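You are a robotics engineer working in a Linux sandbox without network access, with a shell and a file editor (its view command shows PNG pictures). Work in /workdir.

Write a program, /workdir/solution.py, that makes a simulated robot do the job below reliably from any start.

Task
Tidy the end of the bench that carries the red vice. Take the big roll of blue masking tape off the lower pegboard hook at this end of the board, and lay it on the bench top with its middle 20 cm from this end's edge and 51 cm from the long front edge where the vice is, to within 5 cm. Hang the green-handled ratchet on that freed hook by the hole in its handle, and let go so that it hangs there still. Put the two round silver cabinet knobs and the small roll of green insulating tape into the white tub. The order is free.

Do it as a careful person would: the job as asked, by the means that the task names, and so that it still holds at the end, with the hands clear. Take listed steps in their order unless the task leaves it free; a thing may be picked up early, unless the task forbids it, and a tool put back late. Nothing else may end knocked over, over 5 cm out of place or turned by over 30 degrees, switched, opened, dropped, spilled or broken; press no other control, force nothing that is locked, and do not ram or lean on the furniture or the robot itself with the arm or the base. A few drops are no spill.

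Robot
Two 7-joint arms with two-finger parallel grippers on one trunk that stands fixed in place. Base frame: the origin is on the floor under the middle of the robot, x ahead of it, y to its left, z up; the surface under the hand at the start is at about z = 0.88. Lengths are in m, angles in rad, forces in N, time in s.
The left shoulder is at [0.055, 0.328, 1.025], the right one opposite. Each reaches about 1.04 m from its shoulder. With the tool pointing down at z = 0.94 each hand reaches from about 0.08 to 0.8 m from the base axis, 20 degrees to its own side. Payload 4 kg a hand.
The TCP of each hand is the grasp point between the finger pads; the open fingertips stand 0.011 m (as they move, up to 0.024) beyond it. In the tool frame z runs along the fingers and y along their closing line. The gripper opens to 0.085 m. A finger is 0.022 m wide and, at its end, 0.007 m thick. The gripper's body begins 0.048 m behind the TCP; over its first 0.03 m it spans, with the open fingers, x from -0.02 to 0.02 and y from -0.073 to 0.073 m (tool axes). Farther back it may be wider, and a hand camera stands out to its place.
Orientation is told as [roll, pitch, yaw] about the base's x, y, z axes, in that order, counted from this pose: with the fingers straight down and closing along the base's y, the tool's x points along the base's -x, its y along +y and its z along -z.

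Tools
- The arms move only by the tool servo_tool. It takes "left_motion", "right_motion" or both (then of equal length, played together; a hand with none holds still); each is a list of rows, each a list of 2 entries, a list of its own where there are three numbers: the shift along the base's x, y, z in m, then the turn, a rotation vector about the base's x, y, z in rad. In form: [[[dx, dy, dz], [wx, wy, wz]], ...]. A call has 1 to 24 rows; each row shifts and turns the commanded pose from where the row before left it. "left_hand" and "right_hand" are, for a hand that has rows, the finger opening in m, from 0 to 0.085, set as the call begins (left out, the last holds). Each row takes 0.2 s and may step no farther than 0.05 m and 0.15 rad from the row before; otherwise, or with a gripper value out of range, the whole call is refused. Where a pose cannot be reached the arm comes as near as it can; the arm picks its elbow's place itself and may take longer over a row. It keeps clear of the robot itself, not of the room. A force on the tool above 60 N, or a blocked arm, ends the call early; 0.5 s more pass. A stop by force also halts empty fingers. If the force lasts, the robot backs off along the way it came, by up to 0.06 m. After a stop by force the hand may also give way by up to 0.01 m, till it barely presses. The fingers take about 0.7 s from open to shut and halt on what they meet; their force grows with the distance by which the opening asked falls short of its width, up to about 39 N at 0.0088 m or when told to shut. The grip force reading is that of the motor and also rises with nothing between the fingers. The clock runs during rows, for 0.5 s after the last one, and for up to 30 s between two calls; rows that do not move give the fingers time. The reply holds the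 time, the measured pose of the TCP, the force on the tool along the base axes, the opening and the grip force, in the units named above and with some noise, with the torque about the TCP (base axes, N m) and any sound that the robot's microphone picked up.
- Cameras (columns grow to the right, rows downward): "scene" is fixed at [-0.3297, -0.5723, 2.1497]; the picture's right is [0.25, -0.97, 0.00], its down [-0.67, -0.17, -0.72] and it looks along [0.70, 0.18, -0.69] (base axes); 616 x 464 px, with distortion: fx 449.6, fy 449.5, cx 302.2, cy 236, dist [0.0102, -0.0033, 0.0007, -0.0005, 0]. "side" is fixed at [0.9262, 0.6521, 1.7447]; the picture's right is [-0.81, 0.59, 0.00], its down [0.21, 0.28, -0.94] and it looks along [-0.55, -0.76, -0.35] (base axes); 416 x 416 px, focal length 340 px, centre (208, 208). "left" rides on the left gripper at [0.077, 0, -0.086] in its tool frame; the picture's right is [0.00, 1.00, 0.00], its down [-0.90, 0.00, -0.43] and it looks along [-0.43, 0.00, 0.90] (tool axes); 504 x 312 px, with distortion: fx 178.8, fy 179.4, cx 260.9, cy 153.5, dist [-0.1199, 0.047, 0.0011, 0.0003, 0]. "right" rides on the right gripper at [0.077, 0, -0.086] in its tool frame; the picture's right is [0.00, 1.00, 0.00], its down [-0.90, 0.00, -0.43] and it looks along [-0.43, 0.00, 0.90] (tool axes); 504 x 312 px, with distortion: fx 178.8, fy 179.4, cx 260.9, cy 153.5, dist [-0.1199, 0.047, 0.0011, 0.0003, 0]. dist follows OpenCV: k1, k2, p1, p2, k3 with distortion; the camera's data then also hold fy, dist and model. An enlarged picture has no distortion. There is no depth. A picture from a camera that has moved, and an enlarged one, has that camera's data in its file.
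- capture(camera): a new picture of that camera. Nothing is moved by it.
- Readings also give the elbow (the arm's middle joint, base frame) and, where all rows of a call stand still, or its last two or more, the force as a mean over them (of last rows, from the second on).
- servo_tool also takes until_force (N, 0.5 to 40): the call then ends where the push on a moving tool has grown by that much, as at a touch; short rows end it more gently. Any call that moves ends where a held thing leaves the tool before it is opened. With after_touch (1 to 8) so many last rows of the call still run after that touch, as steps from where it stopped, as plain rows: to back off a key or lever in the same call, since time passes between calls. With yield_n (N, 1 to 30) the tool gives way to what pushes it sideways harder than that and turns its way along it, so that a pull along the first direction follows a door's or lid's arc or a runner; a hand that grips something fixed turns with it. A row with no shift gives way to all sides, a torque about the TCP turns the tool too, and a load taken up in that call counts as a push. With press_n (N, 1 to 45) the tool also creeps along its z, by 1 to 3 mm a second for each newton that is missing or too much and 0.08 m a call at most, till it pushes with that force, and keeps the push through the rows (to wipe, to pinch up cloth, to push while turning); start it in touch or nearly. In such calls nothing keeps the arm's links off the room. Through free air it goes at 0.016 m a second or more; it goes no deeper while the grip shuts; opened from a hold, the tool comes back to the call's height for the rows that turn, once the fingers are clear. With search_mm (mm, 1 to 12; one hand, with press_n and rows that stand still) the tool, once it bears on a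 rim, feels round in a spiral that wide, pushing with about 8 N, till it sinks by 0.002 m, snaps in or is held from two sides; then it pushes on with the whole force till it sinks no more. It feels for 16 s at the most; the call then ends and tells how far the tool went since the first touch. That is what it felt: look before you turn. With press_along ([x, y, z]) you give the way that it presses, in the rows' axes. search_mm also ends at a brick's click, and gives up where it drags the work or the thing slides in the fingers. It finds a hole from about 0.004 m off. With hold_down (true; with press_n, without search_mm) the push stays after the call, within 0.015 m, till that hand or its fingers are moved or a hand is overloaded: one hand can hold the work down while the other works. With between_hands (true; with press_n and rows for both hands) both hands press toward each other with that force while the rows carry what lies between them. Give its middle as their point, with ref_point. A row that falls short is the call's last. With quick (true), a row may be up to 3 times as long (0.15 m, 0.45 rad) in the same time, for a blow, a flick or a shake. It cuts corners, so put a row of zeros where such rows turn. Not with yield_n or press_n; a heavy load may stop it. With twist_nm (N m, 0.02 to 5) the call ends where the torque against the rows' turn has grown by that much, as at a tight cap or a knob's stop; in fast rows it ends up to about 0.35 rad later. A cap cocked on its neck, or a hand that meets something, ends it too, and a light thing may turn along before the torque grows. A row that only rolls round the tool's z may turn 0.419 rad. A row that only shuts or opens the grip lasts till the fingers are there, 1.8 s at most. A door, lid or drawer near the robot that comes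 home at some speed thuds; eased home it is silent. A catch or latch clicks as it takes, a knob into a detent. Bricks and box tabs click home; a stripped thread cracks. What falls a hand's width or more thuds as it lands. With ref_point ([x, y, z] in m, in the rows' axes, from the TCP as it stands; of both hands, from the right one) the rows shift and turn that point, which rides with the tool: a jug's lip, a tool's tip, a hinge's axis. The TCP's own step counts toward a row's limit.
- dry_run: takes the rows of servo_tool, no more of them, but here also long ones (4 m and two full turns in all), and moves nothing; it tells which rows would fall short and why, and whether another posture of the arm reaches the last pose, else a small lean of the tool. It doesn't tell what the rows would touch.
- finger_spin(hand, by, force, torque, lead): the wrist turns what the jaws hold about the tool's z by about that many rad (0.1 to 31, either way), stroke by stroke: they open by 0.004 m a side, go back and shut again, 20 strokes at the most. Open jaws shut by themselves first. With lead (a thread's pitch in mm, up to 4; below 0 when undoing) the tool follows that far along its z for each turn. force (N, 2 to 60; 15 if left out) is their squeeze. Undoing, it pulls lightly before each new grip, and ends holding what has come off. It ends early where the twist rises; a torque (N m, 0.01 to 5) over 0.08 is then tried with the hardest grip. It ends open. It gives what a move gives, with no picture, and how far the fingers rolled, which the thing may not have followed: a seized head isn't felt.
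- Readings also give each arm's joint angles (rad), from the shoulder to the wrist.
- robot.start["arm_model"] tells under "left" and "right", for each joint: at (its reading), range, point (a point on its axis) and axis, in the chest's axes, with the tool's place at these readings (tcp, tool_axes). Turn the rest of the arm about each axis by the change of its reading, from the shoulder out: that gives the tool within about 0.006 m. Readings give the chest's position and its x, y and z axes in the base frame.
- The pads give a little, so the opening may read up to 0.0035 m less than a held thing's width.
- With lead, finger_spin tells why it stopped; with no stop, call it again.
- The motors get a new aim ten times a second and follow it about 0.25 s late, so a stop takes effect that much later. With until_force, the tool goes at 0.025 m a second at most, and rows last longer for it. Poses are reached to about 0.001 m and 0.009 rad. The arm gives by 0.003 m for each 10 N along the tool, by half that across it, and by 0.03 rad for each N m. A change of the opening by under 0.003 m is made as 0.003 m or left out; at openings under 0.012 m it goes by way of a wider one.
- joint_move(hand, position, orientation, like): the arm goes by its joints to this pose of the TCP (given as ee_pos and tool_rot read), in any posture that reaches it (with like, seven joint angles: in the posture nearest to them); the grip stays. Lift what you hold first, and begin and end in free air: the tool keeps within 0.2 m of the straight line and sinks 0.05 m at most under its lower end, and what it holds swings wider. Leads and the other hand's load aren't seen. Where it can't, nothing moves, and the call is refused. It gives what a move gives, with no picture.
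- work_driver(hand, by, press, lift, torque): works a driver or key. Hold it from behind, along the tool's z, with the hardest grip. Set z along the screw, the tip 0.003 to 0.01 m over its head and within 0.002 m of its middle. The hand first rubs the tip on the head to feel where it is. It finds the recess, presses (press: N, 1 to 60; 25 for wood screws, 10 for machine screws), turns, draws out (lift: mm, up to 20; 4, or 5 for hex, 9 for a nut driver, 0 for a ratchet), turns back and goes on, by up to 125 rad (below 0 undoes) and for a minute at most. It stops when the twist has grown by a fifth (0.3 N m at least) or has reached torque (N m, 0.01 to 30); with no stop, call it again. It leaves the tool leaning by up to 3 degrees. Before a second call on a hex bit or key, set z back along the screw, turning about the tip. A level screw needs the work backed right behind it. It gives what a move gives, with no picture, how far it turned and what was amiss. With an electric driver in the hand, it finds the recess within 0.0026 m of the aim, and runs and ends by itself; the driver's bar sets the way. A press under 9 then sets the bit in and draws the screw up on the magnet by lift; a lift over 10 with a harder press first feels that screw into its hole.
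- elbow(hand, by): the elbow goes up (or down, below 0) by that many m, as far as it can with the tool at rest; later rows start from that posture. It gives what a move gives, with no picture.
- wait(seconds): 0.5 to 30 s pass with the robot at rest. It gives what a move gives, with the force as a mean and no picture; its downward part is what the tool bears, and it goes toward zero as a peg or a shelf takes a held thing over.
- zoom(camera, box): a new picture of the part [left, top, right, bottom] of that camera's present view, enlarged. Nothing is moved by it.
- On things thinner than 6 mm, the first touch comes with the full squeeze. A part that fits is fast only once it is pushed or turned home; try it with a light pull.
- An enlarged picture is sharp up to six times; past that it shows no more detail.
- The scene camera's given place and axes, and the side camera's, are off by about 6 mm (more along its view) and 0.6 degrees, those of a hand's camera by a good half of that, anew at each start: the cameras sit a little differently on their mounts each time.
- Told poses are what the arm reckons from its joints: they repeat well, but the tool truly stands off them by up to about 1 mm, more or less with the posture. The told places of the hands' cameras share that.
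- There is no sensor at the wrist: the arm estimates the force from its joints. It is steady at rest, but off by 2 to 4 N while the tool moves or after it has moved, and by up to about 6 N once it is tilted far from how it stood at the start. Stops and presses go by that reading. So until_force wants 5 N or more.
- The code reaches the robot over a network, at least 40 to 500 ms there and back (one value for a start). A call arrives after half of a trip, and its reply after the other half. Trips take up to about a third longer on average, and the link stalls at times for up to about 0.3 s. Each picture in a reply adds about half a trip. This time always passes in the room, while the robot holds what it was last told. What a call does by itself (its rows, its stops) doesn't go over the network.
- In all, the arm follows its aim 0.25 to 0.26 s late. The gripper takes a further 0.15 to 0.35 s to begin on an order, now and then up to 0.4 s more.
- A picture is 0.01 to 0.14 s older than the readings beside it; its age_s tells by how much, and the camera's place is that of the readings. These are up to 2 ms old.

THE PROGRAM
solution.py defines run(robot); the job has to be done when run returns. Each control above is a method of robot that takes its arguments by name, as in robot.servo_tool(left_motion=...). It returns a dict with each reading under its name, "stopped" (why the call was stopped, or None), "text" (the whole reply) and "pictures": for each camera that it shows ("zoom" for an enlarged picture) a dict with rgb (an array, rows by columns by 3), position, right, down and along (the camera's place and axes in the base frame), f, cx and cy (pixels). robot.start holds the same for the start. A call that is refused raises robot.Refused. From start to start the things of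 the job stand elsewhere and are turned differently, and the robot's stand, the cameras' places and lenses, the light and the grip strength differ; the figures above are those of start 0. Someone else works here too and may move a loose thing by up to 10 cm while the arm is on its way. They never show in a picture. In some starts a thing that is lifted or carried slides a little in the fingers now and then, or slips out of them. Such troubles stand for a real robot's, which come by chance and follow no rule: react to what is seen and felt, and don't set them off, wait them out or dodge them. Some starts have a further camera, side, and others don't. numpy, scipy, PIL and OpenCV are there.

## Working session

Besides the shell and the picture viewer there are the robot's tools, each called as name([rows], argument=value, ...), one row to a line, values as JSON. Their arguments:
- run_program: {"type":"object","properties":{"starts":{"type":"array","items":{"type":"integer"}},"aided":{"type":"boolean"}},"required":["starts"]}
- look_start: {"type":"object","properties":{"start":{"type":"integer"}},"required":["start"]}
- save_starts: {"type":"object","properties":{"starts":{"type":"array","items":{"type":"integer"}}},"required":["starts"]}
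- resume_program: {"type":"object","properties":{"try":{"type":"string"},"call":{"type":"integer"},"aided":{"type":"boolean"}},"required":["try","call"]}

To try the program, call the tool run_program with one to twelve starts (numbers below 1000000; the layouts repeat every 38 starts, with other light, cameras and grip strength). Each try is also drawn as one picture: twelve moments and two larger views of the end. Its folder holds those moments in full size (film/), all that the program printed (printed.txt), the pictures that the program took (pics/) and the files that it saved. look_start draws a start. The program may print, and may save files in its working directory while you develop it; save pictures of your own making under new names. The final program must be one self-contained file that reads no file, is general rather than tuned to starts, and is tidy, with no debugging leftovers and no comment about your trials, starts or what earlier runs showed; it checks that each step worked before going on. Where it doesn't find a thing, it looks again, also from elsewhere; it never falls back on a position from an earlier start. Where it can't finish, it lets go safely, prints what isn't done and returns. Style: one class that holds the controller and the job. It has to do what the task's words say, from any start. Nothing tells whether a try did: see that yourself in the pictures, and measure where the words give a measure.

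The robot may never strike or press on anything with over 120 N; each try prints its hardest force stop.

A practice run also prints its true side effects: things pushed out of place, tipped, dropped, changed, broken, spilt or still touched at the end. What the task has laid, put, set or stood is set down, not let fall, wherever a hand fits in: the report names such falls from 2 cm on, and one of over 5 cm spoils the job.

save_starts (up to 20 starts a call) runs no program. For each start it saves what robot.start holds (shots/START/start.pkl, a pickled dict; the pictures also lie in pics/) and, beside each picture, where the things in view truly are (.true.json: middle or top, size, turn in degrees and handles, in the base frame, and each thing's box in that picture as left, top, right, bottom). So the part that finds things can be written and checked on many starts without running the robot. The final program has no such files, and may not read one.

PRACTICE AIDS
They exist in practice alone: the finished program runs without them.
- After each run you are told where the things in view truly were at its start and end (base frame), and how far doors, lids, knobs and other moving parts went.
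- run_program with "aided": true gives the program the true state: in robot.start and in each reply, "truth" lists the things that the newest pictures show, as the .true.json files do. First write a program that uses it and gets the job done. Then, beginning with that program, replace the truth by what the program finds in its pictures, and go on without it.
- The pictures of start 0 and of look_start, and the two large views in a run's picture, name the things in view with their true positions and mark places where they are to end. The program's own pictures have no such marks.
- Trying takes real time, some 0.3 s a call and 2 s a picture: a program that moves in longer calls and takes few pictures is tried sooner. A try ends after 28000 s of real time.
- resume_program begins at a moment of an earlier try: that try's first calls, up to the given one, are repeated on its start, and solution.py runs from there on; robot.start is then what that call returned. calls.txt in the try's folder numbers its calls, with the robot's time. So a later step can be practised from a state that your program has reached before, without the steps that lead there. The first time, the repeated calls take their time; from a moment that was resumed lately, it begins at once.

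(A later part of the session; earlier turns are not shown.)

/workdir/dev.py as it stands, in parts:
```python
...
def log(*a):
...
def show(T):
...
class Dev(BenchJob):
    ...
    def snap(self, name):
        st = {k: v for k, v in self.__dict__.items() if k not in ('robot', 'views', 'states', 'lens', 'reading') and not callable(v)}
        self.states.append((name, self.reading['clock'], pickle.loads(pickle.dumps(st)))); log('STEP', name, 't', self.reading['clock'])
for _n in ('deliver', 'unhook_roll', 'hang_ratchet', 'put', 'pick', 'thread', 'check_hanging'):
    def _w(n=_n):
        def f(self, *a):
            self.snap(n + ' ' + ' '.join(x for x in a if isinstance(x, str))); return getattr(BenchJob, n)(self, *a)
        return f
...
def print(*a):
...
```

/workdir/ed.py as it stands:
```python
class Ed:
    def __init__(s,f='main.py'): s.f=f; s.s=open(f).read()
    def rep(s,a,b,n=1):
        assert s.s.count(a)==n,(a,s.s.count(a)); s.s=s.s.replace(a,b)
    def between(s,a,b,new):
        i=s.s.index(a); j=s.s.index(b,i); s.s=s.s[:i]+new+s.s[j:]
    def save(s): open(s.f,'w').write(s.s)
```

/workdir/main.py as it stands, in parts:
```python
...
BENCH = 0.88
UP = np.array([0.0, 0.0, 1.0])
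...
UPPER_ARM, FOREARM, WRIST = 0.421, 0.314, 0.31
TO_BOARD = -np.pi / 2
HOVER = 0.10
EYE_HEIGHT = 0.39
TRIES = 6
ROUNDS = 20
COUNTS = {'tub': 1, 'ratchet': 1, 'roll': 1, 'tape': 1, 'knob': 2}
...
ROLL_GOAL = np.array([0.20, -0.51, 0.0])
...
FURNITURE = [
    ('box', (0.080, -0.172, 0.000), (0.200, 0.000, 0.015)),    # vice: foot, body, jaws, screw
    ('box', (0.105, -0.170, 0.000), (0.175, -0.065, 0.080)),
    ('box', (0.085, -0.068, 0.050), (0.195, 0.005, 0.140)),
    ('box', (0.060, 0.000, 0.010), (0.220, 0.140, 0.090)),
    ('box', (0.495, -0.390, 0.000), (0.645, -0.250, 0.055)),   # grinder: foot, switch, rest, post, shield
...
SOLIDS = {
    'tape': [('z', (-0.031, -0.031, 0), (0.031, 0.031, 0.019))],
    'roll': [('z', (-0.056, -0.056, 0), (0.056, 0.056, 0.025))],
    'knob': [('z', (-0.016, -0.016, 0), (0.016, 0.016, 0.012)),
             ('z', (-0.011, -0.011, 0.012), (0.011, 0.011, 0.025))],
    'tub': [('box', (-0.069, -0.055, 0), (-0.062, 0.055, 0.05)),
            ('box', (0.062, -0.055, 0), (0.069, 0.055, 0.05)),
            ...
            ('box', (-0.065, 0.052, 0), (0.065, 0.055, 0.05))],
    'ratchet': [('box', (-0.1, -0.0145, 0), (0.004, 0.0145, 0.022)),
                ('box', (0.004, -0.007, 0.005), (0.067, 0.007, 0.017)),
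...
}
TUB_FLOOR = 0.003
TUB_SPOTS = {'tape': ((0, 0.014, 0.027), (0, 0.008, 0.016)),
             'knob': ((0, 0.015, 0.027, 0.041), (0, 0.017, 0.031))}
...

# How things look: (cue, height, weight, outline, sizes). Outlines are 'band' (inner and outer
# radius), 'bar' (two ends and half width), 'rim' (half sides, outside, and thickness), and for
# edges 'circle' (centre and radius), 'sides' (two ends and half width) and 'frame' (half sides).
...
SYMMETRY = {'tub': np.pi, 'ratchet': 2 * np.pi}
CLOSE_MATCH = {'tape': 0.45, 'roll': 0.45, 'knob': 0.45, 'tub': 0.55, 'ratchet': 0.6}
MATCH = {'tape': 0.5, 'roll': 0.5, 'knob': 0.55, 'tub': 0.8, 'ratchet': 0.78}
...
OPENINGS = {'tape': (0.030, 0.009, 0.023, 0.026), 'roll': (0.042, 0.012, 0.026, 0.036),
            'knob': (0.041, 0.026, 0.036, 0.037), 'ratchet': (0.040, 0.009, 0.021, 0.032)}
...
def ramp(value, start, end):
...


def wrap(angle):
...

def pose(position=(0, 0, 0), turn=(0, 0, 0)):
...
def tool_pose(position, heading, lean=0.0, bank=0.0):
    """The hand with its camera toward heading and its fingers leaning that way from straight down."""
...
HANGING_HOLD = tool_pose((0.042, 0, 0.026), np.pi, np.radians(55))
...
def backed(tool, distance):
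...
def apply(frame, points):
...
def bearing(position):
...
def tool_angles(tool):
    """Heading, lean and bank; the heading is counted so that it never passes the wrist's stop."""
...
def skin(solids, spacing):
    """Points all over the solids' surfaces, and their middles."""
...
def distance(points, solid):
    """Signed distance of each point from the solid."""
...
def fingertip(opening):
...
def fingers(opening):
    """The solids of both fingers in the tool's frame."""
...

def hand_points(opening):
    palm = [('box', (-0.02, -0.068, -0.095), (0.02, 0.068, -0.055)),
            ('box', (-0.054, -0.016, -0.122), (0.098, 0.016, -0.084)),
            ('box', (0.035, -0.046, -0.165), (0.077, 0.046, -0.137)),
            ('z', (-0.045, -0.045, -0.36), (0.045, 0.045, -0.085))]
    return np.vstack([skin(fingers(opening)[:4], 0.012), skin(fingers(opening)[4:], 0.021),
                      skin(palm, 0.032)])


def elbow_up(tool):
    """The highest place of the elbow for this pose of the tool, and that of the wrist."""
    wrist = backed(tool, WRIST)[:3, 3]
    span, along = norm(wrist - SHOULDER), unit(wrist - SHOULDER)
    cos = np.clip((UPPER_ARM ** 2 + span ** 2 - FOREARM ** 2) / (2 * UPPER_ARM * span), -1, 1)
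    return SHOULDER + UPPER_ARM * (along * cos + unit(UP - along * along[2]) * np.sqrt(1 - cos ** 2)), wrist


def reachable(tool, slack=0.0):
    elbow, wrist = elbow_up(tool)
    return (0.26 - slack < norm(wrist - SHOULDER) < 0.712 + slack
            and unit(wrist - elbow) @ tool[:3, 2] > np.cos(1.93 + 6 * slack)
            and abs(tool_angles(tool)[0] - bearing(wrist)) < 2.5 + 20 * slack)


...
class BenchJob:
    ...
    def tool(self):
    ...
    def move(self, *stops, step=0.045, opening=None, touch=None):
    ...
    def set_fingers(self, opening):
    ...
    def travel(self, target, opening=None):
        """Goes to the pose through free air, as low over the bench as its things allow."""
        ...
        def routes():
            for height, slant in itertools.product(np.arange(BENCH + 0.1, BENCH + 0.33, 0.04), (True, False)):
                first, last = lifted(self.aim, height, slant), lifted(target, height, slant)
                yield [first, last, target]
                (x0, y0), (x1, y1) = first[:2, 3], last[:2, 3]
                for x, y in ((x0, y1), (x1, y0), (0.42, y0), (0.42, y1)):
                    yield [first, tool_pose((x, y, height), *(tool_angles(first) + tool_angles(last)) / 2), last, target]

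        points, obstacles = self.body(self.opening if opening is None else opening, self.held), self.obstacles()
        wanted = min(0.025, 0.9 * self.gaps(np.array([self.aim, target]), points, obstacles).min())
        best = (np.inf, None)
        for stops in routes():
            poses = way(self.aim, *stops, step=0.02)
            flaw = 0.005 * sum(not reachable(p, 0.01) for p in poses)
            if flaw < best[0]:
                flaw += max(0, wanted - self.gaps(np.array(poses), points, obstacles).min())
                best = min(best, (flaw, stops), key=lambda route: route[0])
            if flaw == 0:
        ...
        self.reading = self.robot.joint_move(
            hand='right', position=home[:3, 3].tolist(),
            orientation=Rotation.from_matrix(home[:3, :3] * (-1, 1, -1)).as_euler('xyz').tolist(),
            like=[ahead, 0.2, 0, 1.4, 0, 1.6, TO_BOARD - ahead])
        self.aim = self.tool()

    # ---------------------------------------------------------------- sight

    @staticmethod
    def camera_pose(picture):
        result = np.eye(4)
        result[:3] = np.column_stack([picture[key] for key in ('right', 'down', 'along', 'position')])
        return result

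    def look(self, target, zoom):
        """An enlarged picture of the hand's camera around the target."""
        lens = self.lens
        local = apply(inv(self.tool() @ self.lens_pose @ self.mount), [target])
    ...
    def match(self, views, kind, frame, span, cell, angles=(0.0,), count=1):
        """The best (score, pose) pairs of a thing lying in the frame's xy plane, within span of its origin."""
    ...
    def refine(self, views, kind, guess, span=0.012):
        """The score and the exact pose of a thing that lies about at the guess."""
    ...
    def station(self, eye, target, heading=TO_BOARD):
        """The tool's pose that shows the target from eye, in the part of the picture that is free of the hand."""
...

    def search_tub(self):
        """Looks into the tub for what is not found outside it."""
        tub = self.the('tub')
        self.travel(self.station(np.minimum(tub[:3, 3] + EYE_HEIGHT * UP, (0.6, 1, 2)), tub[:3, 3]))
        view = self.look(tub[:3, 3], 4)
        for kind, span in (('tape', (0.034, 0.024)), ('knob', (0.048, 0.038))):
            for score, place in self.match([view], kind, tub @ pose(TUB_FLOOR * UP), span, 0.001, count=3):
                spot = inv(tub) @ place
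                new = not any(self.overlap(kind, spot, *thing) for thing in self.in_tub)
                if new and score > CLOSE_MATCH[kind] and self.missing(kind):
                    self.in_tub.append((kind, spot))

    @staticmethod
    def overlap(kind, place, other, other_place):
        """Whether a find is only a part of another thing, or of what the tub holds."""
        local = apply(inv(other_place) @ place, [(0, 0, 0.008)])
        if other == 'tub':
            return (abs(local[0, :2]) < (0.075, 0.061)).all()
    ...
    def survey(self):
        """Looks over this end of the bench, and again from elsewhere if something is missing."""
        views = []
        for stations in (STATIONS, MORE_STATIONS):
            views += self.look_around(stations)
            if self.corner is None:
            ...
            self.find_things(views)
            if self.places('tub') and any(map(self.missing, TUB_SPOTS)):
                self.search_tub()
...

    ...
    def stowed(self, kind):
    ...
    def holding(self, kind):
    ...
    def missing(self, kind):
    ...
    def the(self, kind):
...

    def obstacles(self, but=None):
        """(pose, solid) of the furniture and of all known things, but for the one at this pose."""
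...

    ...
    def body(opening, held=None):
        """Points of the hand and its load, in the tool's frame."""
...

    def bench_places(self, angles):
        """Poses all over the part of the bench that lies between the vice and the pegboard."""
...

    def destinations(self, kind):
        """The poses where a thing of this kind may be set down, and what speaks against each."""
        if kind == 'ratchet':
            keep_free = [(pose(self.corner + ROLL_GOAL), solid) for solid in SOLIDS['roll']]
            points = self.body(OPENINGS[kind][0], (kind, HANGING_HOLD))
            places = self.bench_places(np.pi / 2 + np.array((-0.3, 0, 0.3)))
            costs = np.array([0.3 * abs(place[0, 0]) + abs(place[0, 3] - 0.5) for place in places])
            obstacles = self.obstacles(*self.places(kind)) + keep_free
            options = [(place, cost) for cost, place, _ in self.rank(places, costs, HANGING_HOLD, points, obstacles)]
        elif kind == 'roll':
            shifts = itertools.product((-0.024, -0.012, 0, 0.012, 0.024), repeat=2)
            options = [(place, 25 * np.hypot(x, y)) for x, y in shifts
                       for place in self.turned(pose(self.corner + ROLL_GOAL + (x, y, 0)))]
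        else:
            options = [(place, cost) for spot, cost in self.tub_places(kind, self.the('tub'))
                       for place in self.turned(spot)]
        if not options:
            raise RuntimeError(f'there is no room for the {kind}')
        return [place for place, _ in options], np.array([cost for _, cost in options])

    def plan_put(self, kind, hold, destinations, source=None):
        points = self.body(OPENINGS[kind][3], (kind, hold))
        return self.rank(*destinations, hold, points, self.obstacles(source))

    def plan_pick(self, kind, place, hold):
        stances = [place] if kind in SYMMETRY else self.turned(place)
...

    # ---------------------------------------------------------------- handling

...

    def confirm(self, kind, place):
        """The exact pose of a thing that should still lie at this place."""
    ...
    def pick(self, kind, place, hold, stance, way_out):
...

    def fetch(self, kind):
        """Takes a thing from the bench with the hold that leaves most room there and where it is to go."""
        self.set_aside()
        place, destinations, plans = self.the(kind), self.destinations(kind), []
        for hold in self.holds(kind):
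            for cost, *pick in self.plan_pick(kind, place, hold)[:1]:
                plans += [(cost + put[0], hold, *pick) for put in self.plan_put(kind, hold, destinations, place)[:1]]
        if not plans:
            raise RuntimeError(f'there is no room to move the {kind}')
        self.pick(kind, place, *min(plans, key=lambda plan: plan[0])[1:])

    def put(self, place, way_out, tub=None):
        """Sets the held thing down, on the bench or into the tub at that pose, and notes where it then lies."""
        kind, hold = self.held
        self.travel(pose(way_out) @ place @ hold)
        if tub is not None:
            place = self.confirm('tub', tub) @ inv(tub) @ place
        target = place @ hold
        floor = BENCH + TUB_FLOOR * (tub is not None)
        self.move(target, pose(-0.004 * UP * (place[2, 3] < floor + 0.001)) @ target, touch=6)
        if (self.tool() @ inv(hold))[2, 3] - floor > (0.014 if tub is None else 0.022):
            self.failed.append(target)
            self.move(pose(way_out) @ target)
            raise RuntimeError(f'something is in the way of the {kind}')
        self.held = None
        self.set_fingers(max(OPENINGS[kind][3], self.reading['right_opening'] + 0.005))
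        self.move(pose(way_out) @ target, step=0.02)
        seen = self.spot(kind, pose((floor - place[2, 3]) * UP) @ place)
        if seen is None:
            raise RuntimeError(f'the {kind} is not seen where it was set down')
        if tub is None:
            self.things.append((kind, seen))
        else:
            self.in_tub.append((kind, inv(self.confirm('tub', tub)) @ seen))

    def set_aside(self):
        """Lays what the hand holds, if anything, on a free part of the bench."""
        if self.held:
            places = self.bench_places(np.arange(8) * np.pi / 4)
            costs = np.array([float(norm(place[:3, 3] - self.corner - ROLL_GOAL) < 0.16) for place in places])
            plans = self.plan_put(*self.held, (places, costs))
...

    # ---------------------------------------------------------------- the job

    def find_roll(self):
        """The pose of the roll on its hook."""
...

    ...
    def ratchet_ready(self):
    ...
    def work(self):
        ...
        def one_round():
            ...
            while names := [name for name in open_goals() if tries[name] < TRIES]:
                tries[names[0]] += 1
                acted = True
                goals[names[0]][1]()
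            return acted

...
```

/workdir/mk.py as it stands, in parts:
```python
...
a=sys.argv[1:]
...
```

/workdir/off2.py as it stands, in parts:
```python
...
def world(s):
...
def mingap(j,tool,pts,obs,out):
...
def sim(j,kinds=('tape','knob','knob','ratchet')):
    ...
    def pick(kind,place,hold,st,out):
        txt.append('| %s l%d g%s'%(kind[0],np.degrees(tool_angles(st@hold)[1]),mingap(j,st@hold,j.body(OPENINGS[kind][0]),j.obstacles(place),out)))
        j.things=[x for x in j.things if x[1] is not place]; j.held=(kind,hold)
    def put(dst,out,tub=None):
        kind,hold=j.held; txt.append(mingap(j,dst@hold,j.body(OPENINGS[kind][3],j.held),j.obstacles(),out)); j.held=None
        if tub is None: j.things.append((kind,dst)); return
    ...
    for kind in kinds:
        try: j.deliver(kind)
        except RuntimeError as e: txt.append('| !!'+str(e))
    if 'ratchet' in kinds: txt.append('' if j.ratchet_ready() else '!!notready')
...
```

View /workdir/tmp.png

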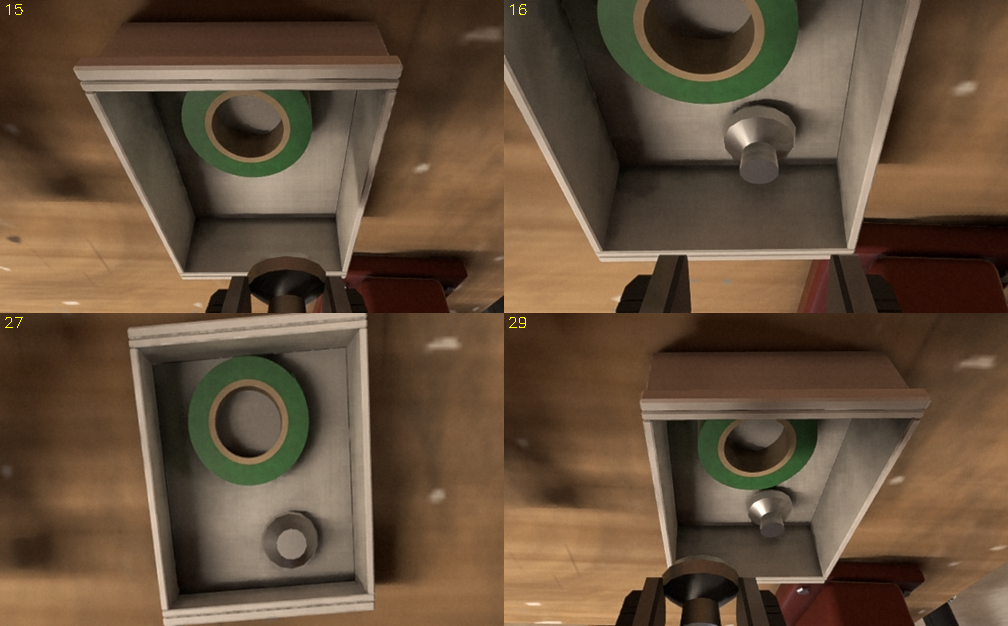

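```bash
cd /workdir; cp main.py main_v2.py; cat > t.py <<'EOF'
from ed import Ed
e=Ed()
e.between("    'tub': [('box', (-0.069, -0.055, 0), (-0.062","    'ratchet': [('box', (-0.1,","    'tub': [('box', (-0.069, -0.055, 0), (0.069, 0.055, 0.05))],\n")
e.between("TUB_FLOOR = 0.003","\n# How things look",'''# The tub as a hand inside it meets it, and the discs (offset, radius) that a thing and the fingers take up there.
TUB_WALLS = [('box', (-0.12, -0.11, -0.1), (-0.062, 0.11, 0.05)), ('box', (0.062, -0.11, -0.1), (0.12, 0.11, 0.05)),
             ('box', (-0.12, -0.11, -0.1), (0.12, -0.052, 0.05)), ('box', (-0.12, 0.052, -0.1), (0.12, 0.11, 0.05))]
TUB_FLOOR = 0.003
FOOTPRINTS = {'tape': ((0, 0.031), (0.038, 0.011)), 'knob': ((0, 0.016), (0.0215, 0.011), (-0.0215, 0.011))}
RELEASE_HEIGHTS = (0, 0.006, 0.012)
''')
e.between("def hand_points(opening):","def elbow_up",'''def body(opening, held=None, grain=1.0):
    """Points of the hand and its load, in the tool's frame."""
    load = [apply(inv(held[1]), skin(SOLIDS[held[0]], 0.012 * grain))] if held else []
    return np.vstack([skin(fingers(opening)[:4], 0.012 * grain), skin(fingers(opening)[4:], 0.021 * grain),
                      skin(PALM, 0.032 * grain), *load])


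def gaps(tools, points, obstacles):
    """The room between the points, carried to each pose, and each obstacle (pose, solid)."""
    points = points.astype(np.float32)
    return np.array([distance(apply((inv(frame) @ tools).astype(np.float32), points), solid).min(-1)
                     for frame, solid in obstacles]).T


def crowding(room):
    return np.exp(-np.maximum(room, -0.02) / 0.004)


''')
e.rep("TO_BOARD = -np.pi / 2\n","""PALM = [('box', (-0.02, -0.068, -0.095), (0.02, 0.068, -0.055)),
        ('box', (-0.054, -0.016, -0.122), (0.098, 0.016, -0.084)),
        ('box', (0.035, -0.046, -0.165), (0.077, 0.046, -0.137)),
        ('z', (-0.045, -0.045, -0.36), (0.045, 0.045, -0.085))]
TO_BOARD = -np.pi / 2
""")
e.rep("0.26 - slack < norm","0.245 - slack < norm")
e.rep("TRIES = 6\nROUNDS = 20","TRIES = 9\nROUNDS = 24")
e.between("    def obstacles(self, but=None):","    def bench_places(self, angles):",'''    def obstacles(self, but=None, inside=False):
        """(pose, solid) of the furniture and of all known things, but for the one at this pose.

        The tub is one block, unless the hand is to go inside it."""
        things = self.things + ([] if self.hung is None else [('ratchet', self.hung)])
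        things += [(kind, self.the('tub') @ spot) for kind, spot in self.in_tub if inside]
        solids = SOLIDS | {'tub': TUB_WALLS} if inside else SOLIDS
        return ([(pose(self.corner), solid) for solid in FURNITURE]
                + [(place, solid) for kind, place in things if place is not but for solid in solids[kind]])

    @staticmethod
    def holds(kind):
        """The ways to hold a thing, as poses of the tool in its frame."""
        leans, width, grips = {
            'tape': ((0, 0.2, -0.2, 0.35, -0.35, 0.6, -0.6), 0.017, [(0, 0.022, 0.005, 0), (0, -0.022, 0.005, 0)]),
            'roll': ((0.3, 0), 0.018, [(0, 0.047, 0.005, 0), (0, -0.047, 0.005, 0)]),
            'knob': ((0, 0.2, -0.2, 0.4, -0.4, 0.6, -0.6), 0.032, [(0, 0, 0.0025, 0)]),
            'ratchet': ((0, 0.3, -0.3, 0.55, 0.8), 0.016, [(0.0275, 0, 0.0035, 0), (0.0275, 0, 0.0035, np.pi)]),
        }[kind]
        return [pose((x, y, max(z, 0.015 * abs(lean) * (kind == 'tape'))), heading * UP)
                @ backed(tool_pose((0.01 * np.sin(lean), 0, 0.011 * abs(np.sin(lean))), 0, lean), fingertip(width))
                for lean in leans for x, y, z, heading in grips]

    @staticmethod
    def turned(place, count=24):
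        return [place @ pose(turn=angle * UP) for angle in np.arange(count) * 2 * np.pi / count]

    def rank(self, options, hold, opening, load, obstacles, keep=8):
        """(cost, place, way out) for the best of the options (place, cost) that the hand has room at.

        Ever fewer of them are checked ever more finely. The way out is along the fingers, or straight up."""
        places, costs = zip(*options)
        tools = np.array(places) @ hold
        near = [(frame, solid) for frame, solid in obstacles
                if distance(apply(inv(frame), tools[:, :3, 3]), solid).min() < 0.3]
        twist = wrap(np.arctan2(tools[:, 1, 0], tools[:, 0, 0]) - bearing(tools[:, :3, 3].T)) + 0.8
        costs = costs + 0.02 * twist ** 2 + 0.6 * (1 + tools[:, 2, 2])
        for failed in self.failed:
            costs += 2 * (norm((tools - failed)[:, :3, 3], axis=1) < 0.015) * (tools[:, :3, 0] @ failed[:3, 0] > 0.9)
        order = np.argsort(costs + crowding(gaps(tools, body(opening, load), near)).sum(1))
        ways = ((i, HOVER * out, extra) for i in order for out, extra in ((-tools[i, :3, 2], 0), (UP, 0.05))
                if reachable(tools[i]) and reachable(pose(HOVER * out) @ tools[i]))
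        plans = [(0, *plan) for plan in itertools.islice(ways, 160)]
        for grain, steps, best in ((1, 7, keep), (0.35, 17, keep)):
            points, checked = body(opening, load, grain), []
            for _, i, out, extra in plans:
                path = np.array([pose(part * out) for part in np.linspace(0, 1, steps)]) @ tools[i]
                room = gaps(path, points, near).min(0)
                if room.min() > -0.003:
                    checked.append((costs[i] + extra + crowding(room).sum(), i, out, extra))
            plans = sorted(checked, key=lambda plan: plan[0])[:best]
        return [(cost, places[i], out) for cost, i, out, _ in plans]

    def tub_places(self, kind):
        """(pose, cost) of good spots in the tub; the cost tells how badly what is still to come then fits in."""
        def costs_of(thing, filled):
            offsets, radii = np.transpose(FOOTPRINTS[thing])
            discs = spots[:, None, None] + np.exp(1j * np.arange(12) * np.pi / 6)[:, None] * offsets
            rooms = [0.062 - abs(discs.real), 0.052 - abs(discs.imag)]
            rooms += [abs(discs - spot) - FOOTPRINTS[other][0][1] for other, spot in filled]
            return overhung + sum(crowding((room - radii).min(-1)) for room in rooms).min(1)

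        def choices(things, filled, count):
            """(own cost, cost of the things after it, spot) for the first thing."""
            costs = costs_of(things[0], filled)
            return [(costs[i], min(sum(choice[:2]) for choice in choices(things[1:], filled + [(things[0], spots[i])], 16))
                     if things[1:] else 0, spots[i]) for i in np.argsort(costs)[:count]]

        tub = self.the('tub')
        spots = 0.005 * (np.arange(-8, 9)[:, None] + 1j * np.arange(-6, 7)).ravel()
        columns = apply(tub, [[(s.real, s.imag, z) for z in np.arange(0.05, 0.25, 0.01)] for s in spots]) - self.corner
        room = np.min([distance(columns, solid).min(1) for solid in FURNITURE], axis=0)
        overhung = np.minimum(3, np.exp((0.015 - room) / 0.012))
        coming = Counter({thing: COUNTS[thing] - self.stowed(thing) for thing in FOOTPRINTS}) - Counter([kind])
        filled = [(other, complex(*spot[:2, 3])) for other, spot in self.in_tub]
        best = sorted(choices([kind, *coming.elements()], filled, 120), key=lambda choice: sum(choice[:2]))[:30]
        return [(tub @ pose((spot.real, spot.imag, TUB_FLOOR + height)), later + 30 * height)
                for _, later, spot in best for height in RELEASE_HEIGHTS]

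''')
e.between("    def destinations(self, kind):","    # ---------------------------------------------------------------- handling",'''    def destinations(self, kind):
        """(pose, cost) of the places where a thing of this kind may be set down."""
        if kind == 'ratchet':
            options = [(place, 0.3 * abs(place[0, 0]) + abs(place[0, 3] - 0.5))
                       for place in self.bench_places(np.pi / 2 + np.array((-0.3, 0, 0.3)))]
            obstacles = self.obstacles(*self.places(kind)) + [(pose(self.corner + ROLL_GOAL), *SOLIDS['roll'])]
            plans = self.rank(options, HANGING_HOLD, OPENINGS[kind][0], (kind, HANGING_HOLD), obstacles, 40)
            if not plans:
                raise RuntimeError('there is no room to lay the ratchet ready')
            return [(place, cost) for cost, place, _ in plans]
        if kind == 'roll':
            spots = [(pose(self.corner + ROLL_GOAL + (x, y, 0)), 25 * np.hypot(x, y))
                     for x, y in itertools.product((-0.024, -0.012, 0, 0.012, 0.024), repeat=2)]
        else:
            spots = self.tub_places(kind)
        return [(place, cost) for spot, cost in spots for place in self.turned(spot)]

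    def plan_put(self, kind, hold, options, source=None, inside=False):
        return self.rank(options, hold, OPENINGS[kind][3], (kind, hold), self.obstacles(source, inside))

    def plan_pick(self, kind, place, hold):
        options = [(stance, 0) for stance in ([place] if kind in SYMMETRY else self.turned(place))]
        return self.rank(options, hold, OPENINGS[kind][0], None, self.obstacles(place))

''')
e.between("    def fetch(self, kind):","    # ---------------------------------------------------------------- the job",'''    def fetch(self, kind):
        """Takes a thing from the bench with the hold that leaves most room there and where it is to go.

        Tells whether that hold suits both places; if none does, it is the one that suits the first."""
        self.set_aside()
        place, holds, options = self.the(kind), self.holds(kind), self.destinations(kind)
        picks = [self.plan_pick(kind, place, hold) for hold in holds]
        puts = [self.plan_put(kind, hold, options, place, kind in FOOTPRINTS) for hold in holds]
        here, there = (np.array([plans[0][0] if plans else np.inf for plans in both]) for both in (picks, puts))
        if np.isinf(here.min() + there.min()):
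            raise RuntimeError(f'there is no room to move the {kind}')
        direct = (here + there).min() < here.min() + there.min() + 0.8
        best = np.argmin(here + there if direct else here)
        self.pick(kind, place, holds[best], *picks[best][0][1:])
        return direct

    def put(self, place, way_out, inside=False):
        """Sets the held thing down, on the bench or inside the tub, and notes where it then lies."""
        kind, hold = self.held
        target, floor = place @ hold, BENCH + TUB_FLOOR * inside
        self.travel(pose(way_out) @ target)
        if inside:
            self.confirm('tub', self.the('tub'))
        self.move(target, pose(-0.004 * UP * (place[2, 3] < floor + 0.001)) @ target, touch=6)
        if (self.tool() @ inv(hold))[2, 3] - floor > 0.017:
            self.failed.append(target)
            self.move(pose(way_out) @ target)
            raise RuntimeError(f'something is in the way of the {kind}')
        self.held = None
        self.set_fingers(max(OPENINGS[kind][3], self.reading['right_opening'] + 0.005))
        self.move(pose(way_out) @ target, step=0.02)
        if inside:
            before = self.stowed(kind)
            self.search_tub()
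            if self.stowed(kind) > before:
                return
        elif (seen := self.spot(kind, place)) is not None:
            self.things.append((kind, seen))
            return
        raise RuntimeError(f'the {kind} is not seen where it was set down')

    def set_aside(self):
        """Lays what the hand holds, if anything, on a free part of the bench."""
        if self.held:
            places = np.array(self.bench_places(np.arange(8) * np.pi / 4))
            keep_off = self.obstacles() + [(pose(self.corner + ROLL_GOAL), *SOLIDS['roll'])]
            room = gaps(places, skin(SOLIDS[self.held[0]], 0.02), keep_off).min(1)
            plans = self.plan_put(*self.held, zip(places, ramp(room, 0.08, 0) + abs(places[:, 0, 3] - 0.42)))
            if not plans:
                raise RuntimeError(f'there is no room to set the {self.held[0]} down')
            self.put(*plans[0][1:])

    def deliver(self, kind):
        """Takes a thing to where it belongs, into the tub or on the bench, or else to where it can be taken anew."""
        if self.holding(kind) or self.fetch(kind):
            plans = self.plan_put(*self.held, self.destinations(kind), inside=kind in FOOTPRINTS)
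            if plans:
                self.put(*plans[0][1:], kind in FOOTPRINTS)
        self.set_aside()

''')
e.between("    def search_tub(self):","    @staticmethod\n    def overlap",'''    def search_tub(self):
        """Looks down into the tub, and notes where it stands and what it holds."""
        tub = self.the('tub')
        self.travel(self.station(np.minimum(tub[:3, 3] + EYE_HEIGHT * UP, (0.7, 1, 2)), tub[:3, 3]))
        view = self.look(tub[:3, 3], 4)
        score, seen = self.refine([view], 'tub', tub)
        if score < MATCH['tub']:
            raise RuntimeError('the tub is not where it was seen before')
        tub[:], self.in_tub = seen, []
        for kind, span in (('tape', (0.034, 0.024)), ('knob', (0.048, 0.038))):
            for score, place in self.match([view], kind, tub @ pose(TUB_FLOOR * UP), span, 0.001, count=3):
                spot = inv(tub) @ place
                new = not any(self.overlap(kind, spot, *thing) for thing in self.in_tub)
                if new and score > CLOSE_MATCH[kind] and self.missing(kind):
                    self.in_tub.append((kind, spot))

''')
e.rep("any(map(self.missing, TUB_SPOTS))","any(map(self.missing, FOOTPRINTS))")
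e.s=e.s.replace("self.gaps(","gaps(").replace("self.body(","body(")
e.rep("""                tries[names[0]] += 1
                acted = True
                goals[names[0]][1]()""","""                name = min(names, key=lambda name: tries[name] // 3)
                tries[name] += 1
                acted = True
                goals[name][1]()""")
e.save()
o=Ed('off2.py')
o.s=o.s.replace("j.gaps(","gaps(").replace("j.body(OPENINGS[kind][0])","body(OPENINGS[kind][0],None,0.3)").replace("j.body(OPENINGS[kind][3],j.held),j.obstacles()","body(OPENINGS[kind][3],j.held,0.3),j.obstacles(None,inside)")
o.rep("def put(dst,out,tub=None):","def put(dst,out,inside=False):\n        tub=j.the('tub') if inside else None")
o.rep("""        try: j.deliver(kind)
""","""        try:
            n=len(j.in_tub); j.deliver(kind)
            if (not j.ratchet_ready()) if kind=='ratchet' else len(j.in_tub)==n: txt.append('AGAIN'); j.deliver(kind)
""")
o.save()
EOF
python3 t.py; nproc; time python3 off2.py 8 17 26 10 20 24
```

```text
2
8 | t l0 g47#17v 6#18v (25 -15 0) | k l-11 g19#9 8#17 (-35 -10 12) | k l0 g4#2v 3#20v (0 30 6) | r l0 g83#13v 58#9v  36s
17 | t l0 g99#6v 6#18v (25 15 0) | k l0 g61#13v 10#18v (-35 10 12) | k l11 g36#1 6#15 (-20 -30 12) | r l31 g23#9 15#13  35s
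26 | t l34 g-3#6 6#20v (25 15 0) | k l0 g42#18v 10#18v (-35 10 12) | k l-11 g11#0 2#20v (0 -30 0) | r l0 g119#9v 36#9v  36s
10 | t l0 g43#6v 6#17v (-25 15 0) | k l-22 g8#9 6#22v (10 -25 6) | k l0 g1#1v 7#21v (35 10 12) | r l-17 g40#13 33#12v  37s
20 | t l-20 g23#0 6#17v (-25 -15 12) | k l-11 g14#9 1#22v (-5 30 12) | k l-22 g40#12 -0#20 (25 10 12) | r l0 g69#1v 58#9v  35s
24 | t l-34 g23#3 -2#18 (25 -15 0) | k l-11 g21#0 1#22v (5 30 12) | k l-22 g53#14 -1#22 (-25 10 12) | r l17 g16#9 34#9  36s
real	1m49.422s
user	3m7.063s
sys	0m26.389s
```

```bash
cd /workdir && cat > t.py <<'EOF'
from ed import Ed
e=Ed()
e.rep("def rank(self, options, hold, opening, load, obstacles, keep=8):","def rank(self, options, load, opening, obstacles, keep=8):")
e.rep("tools = np.array(places) @ hold\n","tools = np.array(places) @ load[1]\n")
e.rep("if room.min() > -0.003:","if room.min() > -0.005:")
e.rep("self.rank(options, HANGING_HOLD, OPENINGS[kind][0], (kind, HANGING_HOLD), obstacles, 40)","self.rank(options, (kind, HANGING_HOLD), OPENINGS[kind][0], obstacles, 40)")
e.rep("self.rank(options, hold, OPENINGS[kind][3], (kind, hold), self","self.rank(options, (kind, hold), OPENINGS[kind][3], self")
e.rep("self.rank(options, hold, OPENINGS[kind][0], None, self","self.rank(options, (kind, hold), OPENINGS[kind][0], self")
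e.save()
o=Ed('off2.py'); o.rep("body(OPENINGS[kind][0],None,0.3)","body(OPENINGS[kind][0],(kind,hold),0.3)"); o.save()
EOF
python3 t.py; cat > t.py <<'EOF'
from off2 import *
for s,kind in ((26,'tape'),(17,'ratchet')):
  j=world(s); print(s,j.corner); place=j.the(kind)
  for h in j.holds(kind):
    p=j.plan_pick(kind,place,h)
    if p: c,st,out=p[0]; print(np.degrees(tool_angles(st@h)).round(),((st@h)[:3,3]-j.corner).round(3),'%.2f'%c,mingap(j,st@h,body(OPENINGS[kind][0],(kind,h),0.3),j.obstacles(place),out))
EOF
python3 t.py
```

```text
26 [ 0.2  -0.11  0.88]
[-75.  34.   0.] [ 0.504 -0.206  0.035] 3.35 -3#6
[ 90. -34.   0.] [ 0.463 -0.211  0.035] 6.75 -5#17
[105. -34.   0.] [ 0.504 -0.206  0.035] 3.48 -3#6
17 [ 0.15 -0.16  0.88]
[13. 32.  0.] [ 0.342 -0.251  0.03 ] 0.41 6#9
[13. 46.  0.] [ 0.339 -0.252  0.028] 0.28 11#9
```

```bash
cd /workdir && cat > t.py <<'EOF'
from off2 import *
j=world(26); kind='tape'; place=j.the(kind); obs=j.obstacles(place)
for h in j.holds(kind)[10:12]:
  for st in j.turned(place):
    t=st@h; a=np.degrees(tool_angles(t)).round()
    if -130<a[0]<-50:
      P=body(0.03,None,0.3); g=gaps(t[None],P,obs)[0]; k=g.argmin(); dd=distance(apply(inv(obs[k][0])@t,P),obs[k][1])
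      print(a,(t[:3,3]-j.corner).round(3),reachable(t),k,(g.min()*1000).round(),P[dd.argmin()].round(3),mingap(j,t,body(0.03,(kind,h),0.3),obs,-0.1*t[:3,2]))
EOF
python3 t.py
```

```text
[-120.   34.    0.] [ 0.508 -0.223  0.035] False 4 -4.0 [ 0.011 -0.029  0.016] -4#4
[-105.   34.    0.] [ 0.508 -0.217  0.035] False 4 6.0 [ 0.011 -0.022  0.022] 2#4
[-90.  34.   0.] [ 0.507 -0.211  0.035] True 6 5.0 [ 0.02   0.046 -0.049] 2#4
[-75.  34.   0.] [ 0.504 -0.206  0.035] True 6 -3.0 [ 0.02   0.059 -0.055] -3#6
[-60.  34.   0.] [ 0.5   -0.201  0.035] True 6 -8.0 [ 0.02   0.059 -0.063] -8#6
[-120.   34.    0.] [ 0.47  -0.201  0.035] False 9 1.0 [ 0.098  0.    -0.084] 1#9
[-105.   34.    0.] [ 0.466 -0.206  0.035] True 17 -6.0 [-0.014  0.046 -0.021] -6#17
[-90.  34.   0.] [ 0.463 -0.211  0.035] True 9 -6.0 [ 0.088  0.016 -0.084] -6#9
[-75.  34.   0.] [ 0.462 -0.217  0.035] True 6 -8.0 [ 0.02   0.05  -0.063] -8#6
[-60.  34.   0.] [ 0.462 -0.223  0.035] True 6 -8.0 [ 0.02   0.014 -0.063] -8#6
```

```bash
cd /workdir && cat > t.py <<'EOF'
from ed import Ed
e=Ed()
e.rep("""        ways = ((i, HOVER * out, extra) for i in order for out, extra in ((-tools[i, :3, 2], 0), (UP, 0.05))
                if reachable(tools[i]) and reachable(pose(HOVER * out) @ tools[i]))
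        plans = [(0, *plan) for plan in itertools.islice(ways, 160)]
        for grain, steps, best in ((1, 7, keep), (0.35, 17, keep)):
""","""        ways = ((0, i, out, extra) for i in order if reachable(tools[i])
                for out, extra in ((-0.1 * tools[i, :3, 2], 0), (0.1 * UP, 0.05), (-0.07 * tools[i, :3, 2], 0.5))
                if reachable(pose(out) @ tools[i], 0.008))
        plans = list(itertools.islice(ways, 200))
        for grain, steps in ((1, 7), (0.35, 17)):
""")
e.rep("plan: plan[0])[:best]","plan: plan[0])[:keep]")
e.rep("HOVER = 0.10\n","")
e.save()
d=Ed('dev.py')
d.rep("'thread', 'check_hanging'","'thread'")
d.rep("    def find_roll(self):","""    def search_tub(self):
        ref = self.match; out = []
        self.match = lambda v, k, *a, **kw: (out.append((k, ref(v, k, *a, **kw))), out[-1][1])[1]
        try: return super().search_tub()
        finally:
            del self.match; log('TUB view', len(self.views) - 1, show(self.the('tub')), *[k + str([round(float(x[0]), 2) for x in r]) for k, r in out[1:]], [(k, (p[:2, 3] * 1000).round().tolist()) for k, p in self.in_tub])
    def find_roll(self):""")
d.rep("log('STEP', name, 't', self.reading['clock'])","log('STEP', name, 't', self.reading['clock'])")
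d.rep("""return getattr(BenchJob, n)(self, *a)""","""n == 'put' and a[2:] == (True,) and log('AIM', ((inv(self.the('tub')) @ a[0])[:3, 3] * 1000).round()); return getattr(BenchJob, n)(self, *a)""")
d.save()
EOF
python3 t.py; grep -n HOVER main.py; python3 mk.py; python3 off2.py > off2.txt 2>&1 &
sleep 1
```

```text
(no output)
```

run_program(starts=[8,10,17,26,20,24])

```text
start 8: the program ran to its end; ended at 350 s after 140 calls; force stops 0; side effects: none; picture: runs/051_start8/film.png
truly, at the start (base frame, m): masking tape middle [0.352, -0.844, 1.591], turned -11.0 degrees; ratchet middle [0.319, -0.575, 0.896], turned 7.0 degrees; bottom right pegboard hook top [0.352, -0.811, 1.629], turned 180.0 degrees; insulating tape middle [0.469, -0.221, 0.889], turned 5.0 degrees; weighing tub inside top [0.417, -0.366, 0.883], turned -124.0 degrees; cabinet knob middle [0.506, -0.585, 0.892], turned 62.0 degrees; cabinet knob middle [0.211, -0.27, 0.892], turned -158.0 degrees; weighing tub middle [0.417, -0.366, 0.905], turned -124.0 degrees; vice jaw middle [0.29, -0.147, 0.958], slid to 0.0 (shut 0.0, open 0.064); vice screw handle middle [0.266, -0.057, 0.93], turned to 0.0 degrees (shut 0.0, open 3840.0); bench grinder wheels middle [0.72, -0.48, 1.005], turned to 0.0 degrees (shut 0.0, open 180.0); bench grinder switch middle [0.72, -0.405, 0.908], turned to -7.0 degrees (shut -7.0, open 7.0)
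truly, at the end (base frame, m): 
truly, parts that move: vice jaw slides from 0 (shut) to 64 (open) mm: 0 at the start, 0 to 0 on the way, 0 at the end; vice screw handle turns from 0 (shut) to 3840 (open) degrees: 0 at the start, 0 to 0 on the way, 0 at the end; bench grinder wheels turns from 0 (shut) to 180 (open) degrees: 0 at the start, 0 to 0 on the way, 0 at the end; bench grinder switch turns from -7 (shut) to 7 (open) degrees: -7 at the start, -7 to -7 on the way, -7 at the end
The job is done.

start 10: the program ran to its end; ended at 386 s after 159 calls; force stops 0; side effects: none; picture: runs/051_start10/film.png
truly, at the start (base frame, m): masking tape middle [0.352, -0.844, 1.591], turned -11.0 degrees; ratchet middle [0.279, -0.569, 0.896], turned -12.0 degrees; bottom right pegboard hook top [0.352, -0.811, 1.629], turned 180.0 degrees; insulating tape middle [0.497, -0.278, 0.889], turned -83.0 degrees; weighing tub inside top [0.41, -0.437, 0.883], turned 94.0 degrees; cabinet knob middle [0.533, -0.54, 0.892], turned -73.0 degrees; cabinet knob middle [0.309, -0.374, 0.892], turned -41.0 degrees; weighing tub middle [0.41, -0.437, 0.905], turned 94.0 degrees; vice jaw middle [0.29, -0.147, 0.958], slid to 0.0 (shut 0.0, open 0.064); vice screw handle middle [0.266, -0.057, 0.93], turned to 0.0 degrees (shut 0.0, open 3840.0); bench grinder wheels middle [0.72, -0.48, 1.005], turned to 0.0 degrees (shut 0.0, open 180.0); bench grinder switch middle [0.72, -0.405, 0.908], turned to -7.0 degrees (shut -7.0, open 7.0)
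truly, at the end (base frame, m): 
truly, parts that move: vice jaw slides from 0 (shut) to 64 (open) mm: 0 at the start, 0 to 0 on the way, 0 at the end; vice screw handle turns from 0 (shut) to 3840 (open) degrees: 0 at the start, 0 to 0 on the way, 0 at the end; bench grinder wheels turns from 0 (shut) to 180 (open) degrees: 0 at the start, 0 to 0 on the way, 0 at the end; bench grinder switch turns from -7 (shut) to 7 (open) degrees: -7 at the start, -7 to -7 on the way, -7 at the end
The job is done.

start 17: the program ran to its end; ended at 404 s after 170 calls; force stops 0; side effects: none; picture: runs/051_start17/film.png
truly, at the start (base frame, m): masking tape middle [0.352, -0.844, 1.591], turned -11.0 degrees; ratchet middle [0.472, -0.416, 0.896], turned 13.0 degrees; bottom right pegboard hook top [0.352, -0.811, 1.629], turned 180.0 degrees; insulating tape middle [0.601, -0.215, 0.889], turned 126.0 degrees; weighing tub inside top [0.501, -0.614, 0.883], turned 82.0 degrees; cabinet knob middle [0.209, -0.506, 0.892], turned -134.0 degrees; cabinet knob middle [0.213, -0.42, 0.892], turned 126.0 degrees; vice jaw middle [0.29, -0.147, 0.958], slid to 0.0 (shut 0.0, open 0.064); vice screw handle middle [0.266, -0.057, 0.93], turned to 0.0 degrees (shut 0.0, open 3840.0); weighing tub middle [0.501, -0.614, 0.905], turned 82.0 degrees; bench grinder wheels middle [0.72, -0.48, 1.005], turned to 0.0 degrees (shut 0.0, open 180.0); bench grinder switch middle [0.72, -0.405, 0.908], turned to -7.0 degrees (shut -7.0, open 7.0)
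truly, at the end (base frame, m): 
truly, parts that move: vice jaw slides from 0 (shut) to 64 (open) mm: 0 at the start, 0 to 0 on the way, 0 at the end; vice screw handle turns from 0 (shut) to 3840 (open) degrees: 0 at the start, 0 to 0 on the way, 0 at the end; bench grinder wheels turns from 0 (shut) to 180 (open) degrees: 0 at the start, 0 to 0 on the way, 0 at the end; bench grinder switch turns from -7 (shut) to 7 (open) degrees: -7 at the start, -7 to -7 on the way, -7 at the end
Trouble: the knob slipped from the fingers.
The job is done.

start 26: the program ran to its end; ended at 326 s after 140 calls; force stops 0; side effects: none; picture: runs/051_start26/film.png
truly, at the start (base frame, m): masking tape middle [0.402, -0.794, 1.591], turned -11.0 degrees; ratchet middle [0.417, -0.534, 0.896], turned 163.0 degrees; bottom right pegboard hook top [0.402, -0.761, 1.629], turned 180.0 degrees; insulating tape middle [0.685, -0.329, 0.889], turned 80.0 degrees; weighing tub inside top [0.571, -0.234, 0.883], turned -80.0 degrees; cabinet knob middle [0.405, -0.422, 0.892], turned 58.0 degrees; cabinet knob middle [0.424, -0.254, 0.892], turned -28.0 degrees; vice jaw middle [0.34, -0.097, 0.958], slid to 0.0 (shut 0.0, open 0.064); weighing tub middle [0.571, -0.234, 0.905], turned -80.0 degrees; vice screw handle middle [0.316, -0.007, 0.93], turned to 0.0 degrees (shut 0.0, open 3840.0); bench grinder wheels middle [0.77, -0.43, 1.005], turned to 0.0 degrees (shut 0.0, open 180.0)
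truly, at the end (base frame, m): masking tape middle [0.398, -0.619, 0.892], turned -73.0 degrees; ratchet middle [0.383, -0.668, 1.573], turned 97.0 degrees; bottom right pegboard hook top [0.402, -0.761, 1.629], turned 180.0 degrees; insulating tape middle [0.591, -0.257, 0.893], turned 179.0 degrees; weighing tub inside top [0.571, -0.234, 0.883], turned -80.0 degrees; cabinet knob middle [0.542, -0.235, 0.896], turned 128.0 degrees; cabinet knob middle [0.571, -0.202, 0.896], turned 178.0 degrees; weighing tub middle [0.571, -0.234, 0.905], turned -80.0 degrees; vice jaw middle [0.34, -0.097, 0.958], slid to 0.0 (shut 0.0, open 0.064); bench grinder wheels middle [0.77, -0.43, 1.005], turned to 0.0 degrees (shut 0.0, open 180.0); vice screw handle middle [0.316, -0.007, 0.93], turned to 0.0 degrees (shut 0.0, open 3840.0); bench grinder switch middle [0.77, -0.355, 0.908], turned to -7.0 degrees (shut -7.0, open 7.0)
truly, parts that move: vice jaw slides from 0 (shut) to 64 (open) mm: 0 at the start, 0 to 0 on the way, 0 at the end; vice screw handle turns from 0 (shut) to 3840 (open) degrees: 0 at the start, 0 to 0 on the way, 0 at the end; bench grinder wheels turns from 0 (shut) to 180 (open) degrees: 0 at the start, 0 to 0 on the way, 0 at the end; bench grinder switch turns from -7 (shut) to 7 (open) degrees: -7 at the start, -7 to -7 on the way, -7 at the end
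The job is done.

start 20: the program ran to its end; ended at 1497 s after 694 calls; force stops 0; side effects: none; picture: runs/051_start20/film.png
truly, at the start (base frame, m): masking tape middle [0.402, -0.844, 1.591], turned -11.0 degrees; ratchet middle [0.306, -0.481, 0.896], turned 28.0 degrees; bottom right pegboard hook top [0.402, -0.811, 1.629], turned 180.0 degrees; insulating tape middle [0.436, -0.295, 0.889], turned 60.0 degrees; weighing tub inside top [0.584, -0.373, 0.883], turned 12.0 degrees; cabinet knob middle [0.559, -0.569, 0.892], turned -47.0 degrees; cabinet knob middle [0.222, -0.601, 0.892], turned -45.0 degrees; vice jaw middle [0.34, -0.147, 0.958], slid to 0.0 (shut 0.0, open 0.064); weighing tub middle [0.584, -0.373, 0.905], turned 12.0 degrees; vice screw handle middle [0.316, -0.057, 0.93], turned to 0.0 degrees (shut 0.0, open 3840.0); bench grinder wheels middle [0.77, -0.48, 1.005], turned to 0.0 degrees (shut 0.0, open 180.0)
truly, at the end (base frame, m): 
truly, parts that move: vice jaw slides from 0 (shut) to 64 (open) mm: 0 at the start, 0 to 0 on the way, 0 at the end; vice screw handle turns from 0 (shut) to 3840 (open) degrees: 0 at the start, 0 to 0 on the way, 0 at the end; bench grinder wheels turns from 0 (shut) to 180 (open) degrees: 0 at the start, 0 to 0 on the way, 0 at the end; bench grinder switch turns from -7 (shut) to 7 (open) degrees: -7 at the start, -7 to -7 on the way, -7 at the end
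Trouble: the knob slipped from the fingers.
Trouble: the knob slipped from the fingers.
Trouble: the ratchet slipped from the fingers.
Trouble: the ratchet slipped from the fingers.
Trouble: the ratchet is not found.
Trouble: the ratchet is not found.
Trouble: the knob slipped from the fingers.
Trouble: the knob is not seen where it was set down.
Trouble: the knob is not found.
Trouble: the ratchet is not found.
Trouble: the ratchet is not found.
Trouble: the ratchet is not found.
Trouble: the knob is not found.
Trouble: the ratchet is not found.
Trouble: the ratchet is not found.
Trouble: the ratchet is not found.
Not done: hanging the ratchet on the hook.

start 24: the program ran to its end; ended at 1357 s after 590 calls; force stops 0; side effects: none; picture: runs/051_start24/film.png
truly, at the start (base frame, m): masking tape middle [0.352, -0.844, 1.591], turned -11.0 degrees; ratchet middle [0.47, -0.573, 0.896], turned -25.0 degrees; bottom right pegboard hook top [0.352, -0.811, 1.629], turned 180.0 degrees; insulating tape middle [0.386, -0.202, 0.889], turned -55.0 degrees; weighing tub inside top [0.58, -0.364, 0.883], turned 12.0 degrees; cabinet knob middle [0.371, -0.347, 0.892], turned 85.0 degrees; cabinet knob middle [0.279, -0.551, 0.892], turned -117.0 degrees; vice jaw middle [0.29, -0.147, 0.958], slid to 0.0 (shut 0.0, open 0.064); weighing tub middle [0.58, -0.364, 0.905], turned 12.0 degrees; vice screw handle middle [0.266, -0.057, 0.93], turned to 0.0 degrees (shut 0.0, open 3840.0); bench grinder wheels middle [0.72, -0.48, 1.005], turned to 0.0 degrees (shut 0.0, open 180.0); bench grinder switch middle [0.72, -0.405, 0.908], turned to -7.0 degrees (shut -7.0, open 7.0)
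truly, at the end (base frame, m): masking tape middle [0.349, -0.667, 0.892], turned -89.0 degrees; ratchet middle [0.47, -0.573, 0.896], turned -25.0 degrees; bottom right pegboard hook top [0.352, -0.811, 1.629], turned 180.0 degrees; insulating tape middle [0.414, -0.518, 0.903], turned -97.0 degrees; weighing tub inside top [0.584, -0.364, 0.883], turned 12.0 degrees; cabinet knob middle [0.584, -0.33, 0.896], turned -127.0 degrees; cabinet knob middle [0.622, -0.341, 0.896], turned -20.0 degrees; weighing tub middle [0.584, -0.364, 0.905], turned 12.0 degrees; vice jaw middle [0.29, -0.147, 0.958], slid to 0.0 (shut 0.0, open 0.064); bench grinder wheels middle [0.72, -0.48, 1.005], turned to 0.0 degrees (shut 0.0, open 180.0); bench grinder switch middle [0.72, -0.405, 0.908], turned to -7.0 degrees (shut -7.0, open 7.0); vice screw handle middle [0.266, -0.057, 0.93], turned to 0.0 degrees (shut 0.0, open 3840.0)
truly, parts that move: vice jaw slides from 0 (shut) to 64 (open) mm: 0 at the start, 0 to 0 on the way, 0 at the end; vice screw handle turns from 0 (shut) to 3840 (open) degrees: 0 at the start, 0 to 0 on the way, 0 at the end; bench grinder wheels turns from 0 (shut) to 180 (open) degrees: 0 at the start, 0 to 0 on the way, 0 at the end; bench grinder switch turns from -7 (shut) to 7 (open) degrees: -7 at the start, -7 to -7 on the way, -7 at the end
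Trouble: something is in the way of the tape.
Trouble: the tape slipped from the fingers.
Trouble: something is in the way of the tape.
Trouble: the tape slipped from the fingers.
Trouble: there is no room to move the ratchet.
Trouble: there is no room to move the ratchet.
Trouble: there is no room to move the ratchet.
Trouble: the ratchet does not lie right to be taken for hanging.
Trouble: the ratchet does not lie right to be taken for hanging.
Trouble: the ratchet does not lie right to be taken for hanging.
Trouble: there is no room to move the tape.
Trouble: there is no room to move the tape.
Trouble: there is no room to move the tape.
Trouble: there is no room to move the ratchet.
Trouble: there is no room to move the ratchet.
Trouble: there is no room to move the ratchet.
Trouble: the ratchet does not lie right to be taken for hanging.
Trouble: the ratchet does not lie right to be taken for hanging.
Trouble: the ratchet does not lie right to be taken for hanging.
Trouble: there is no room to move the tape.
Trouble: there is no room to move the tape.
Trouble: there is no room to move the tape.
Trouble: there is no room to move the ratchet.
Trouble: there is no room to move the ratchet.
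Not done: putting the green tape into the tub; laying the ratchet ready; hanging the ratchet on the hook.
```

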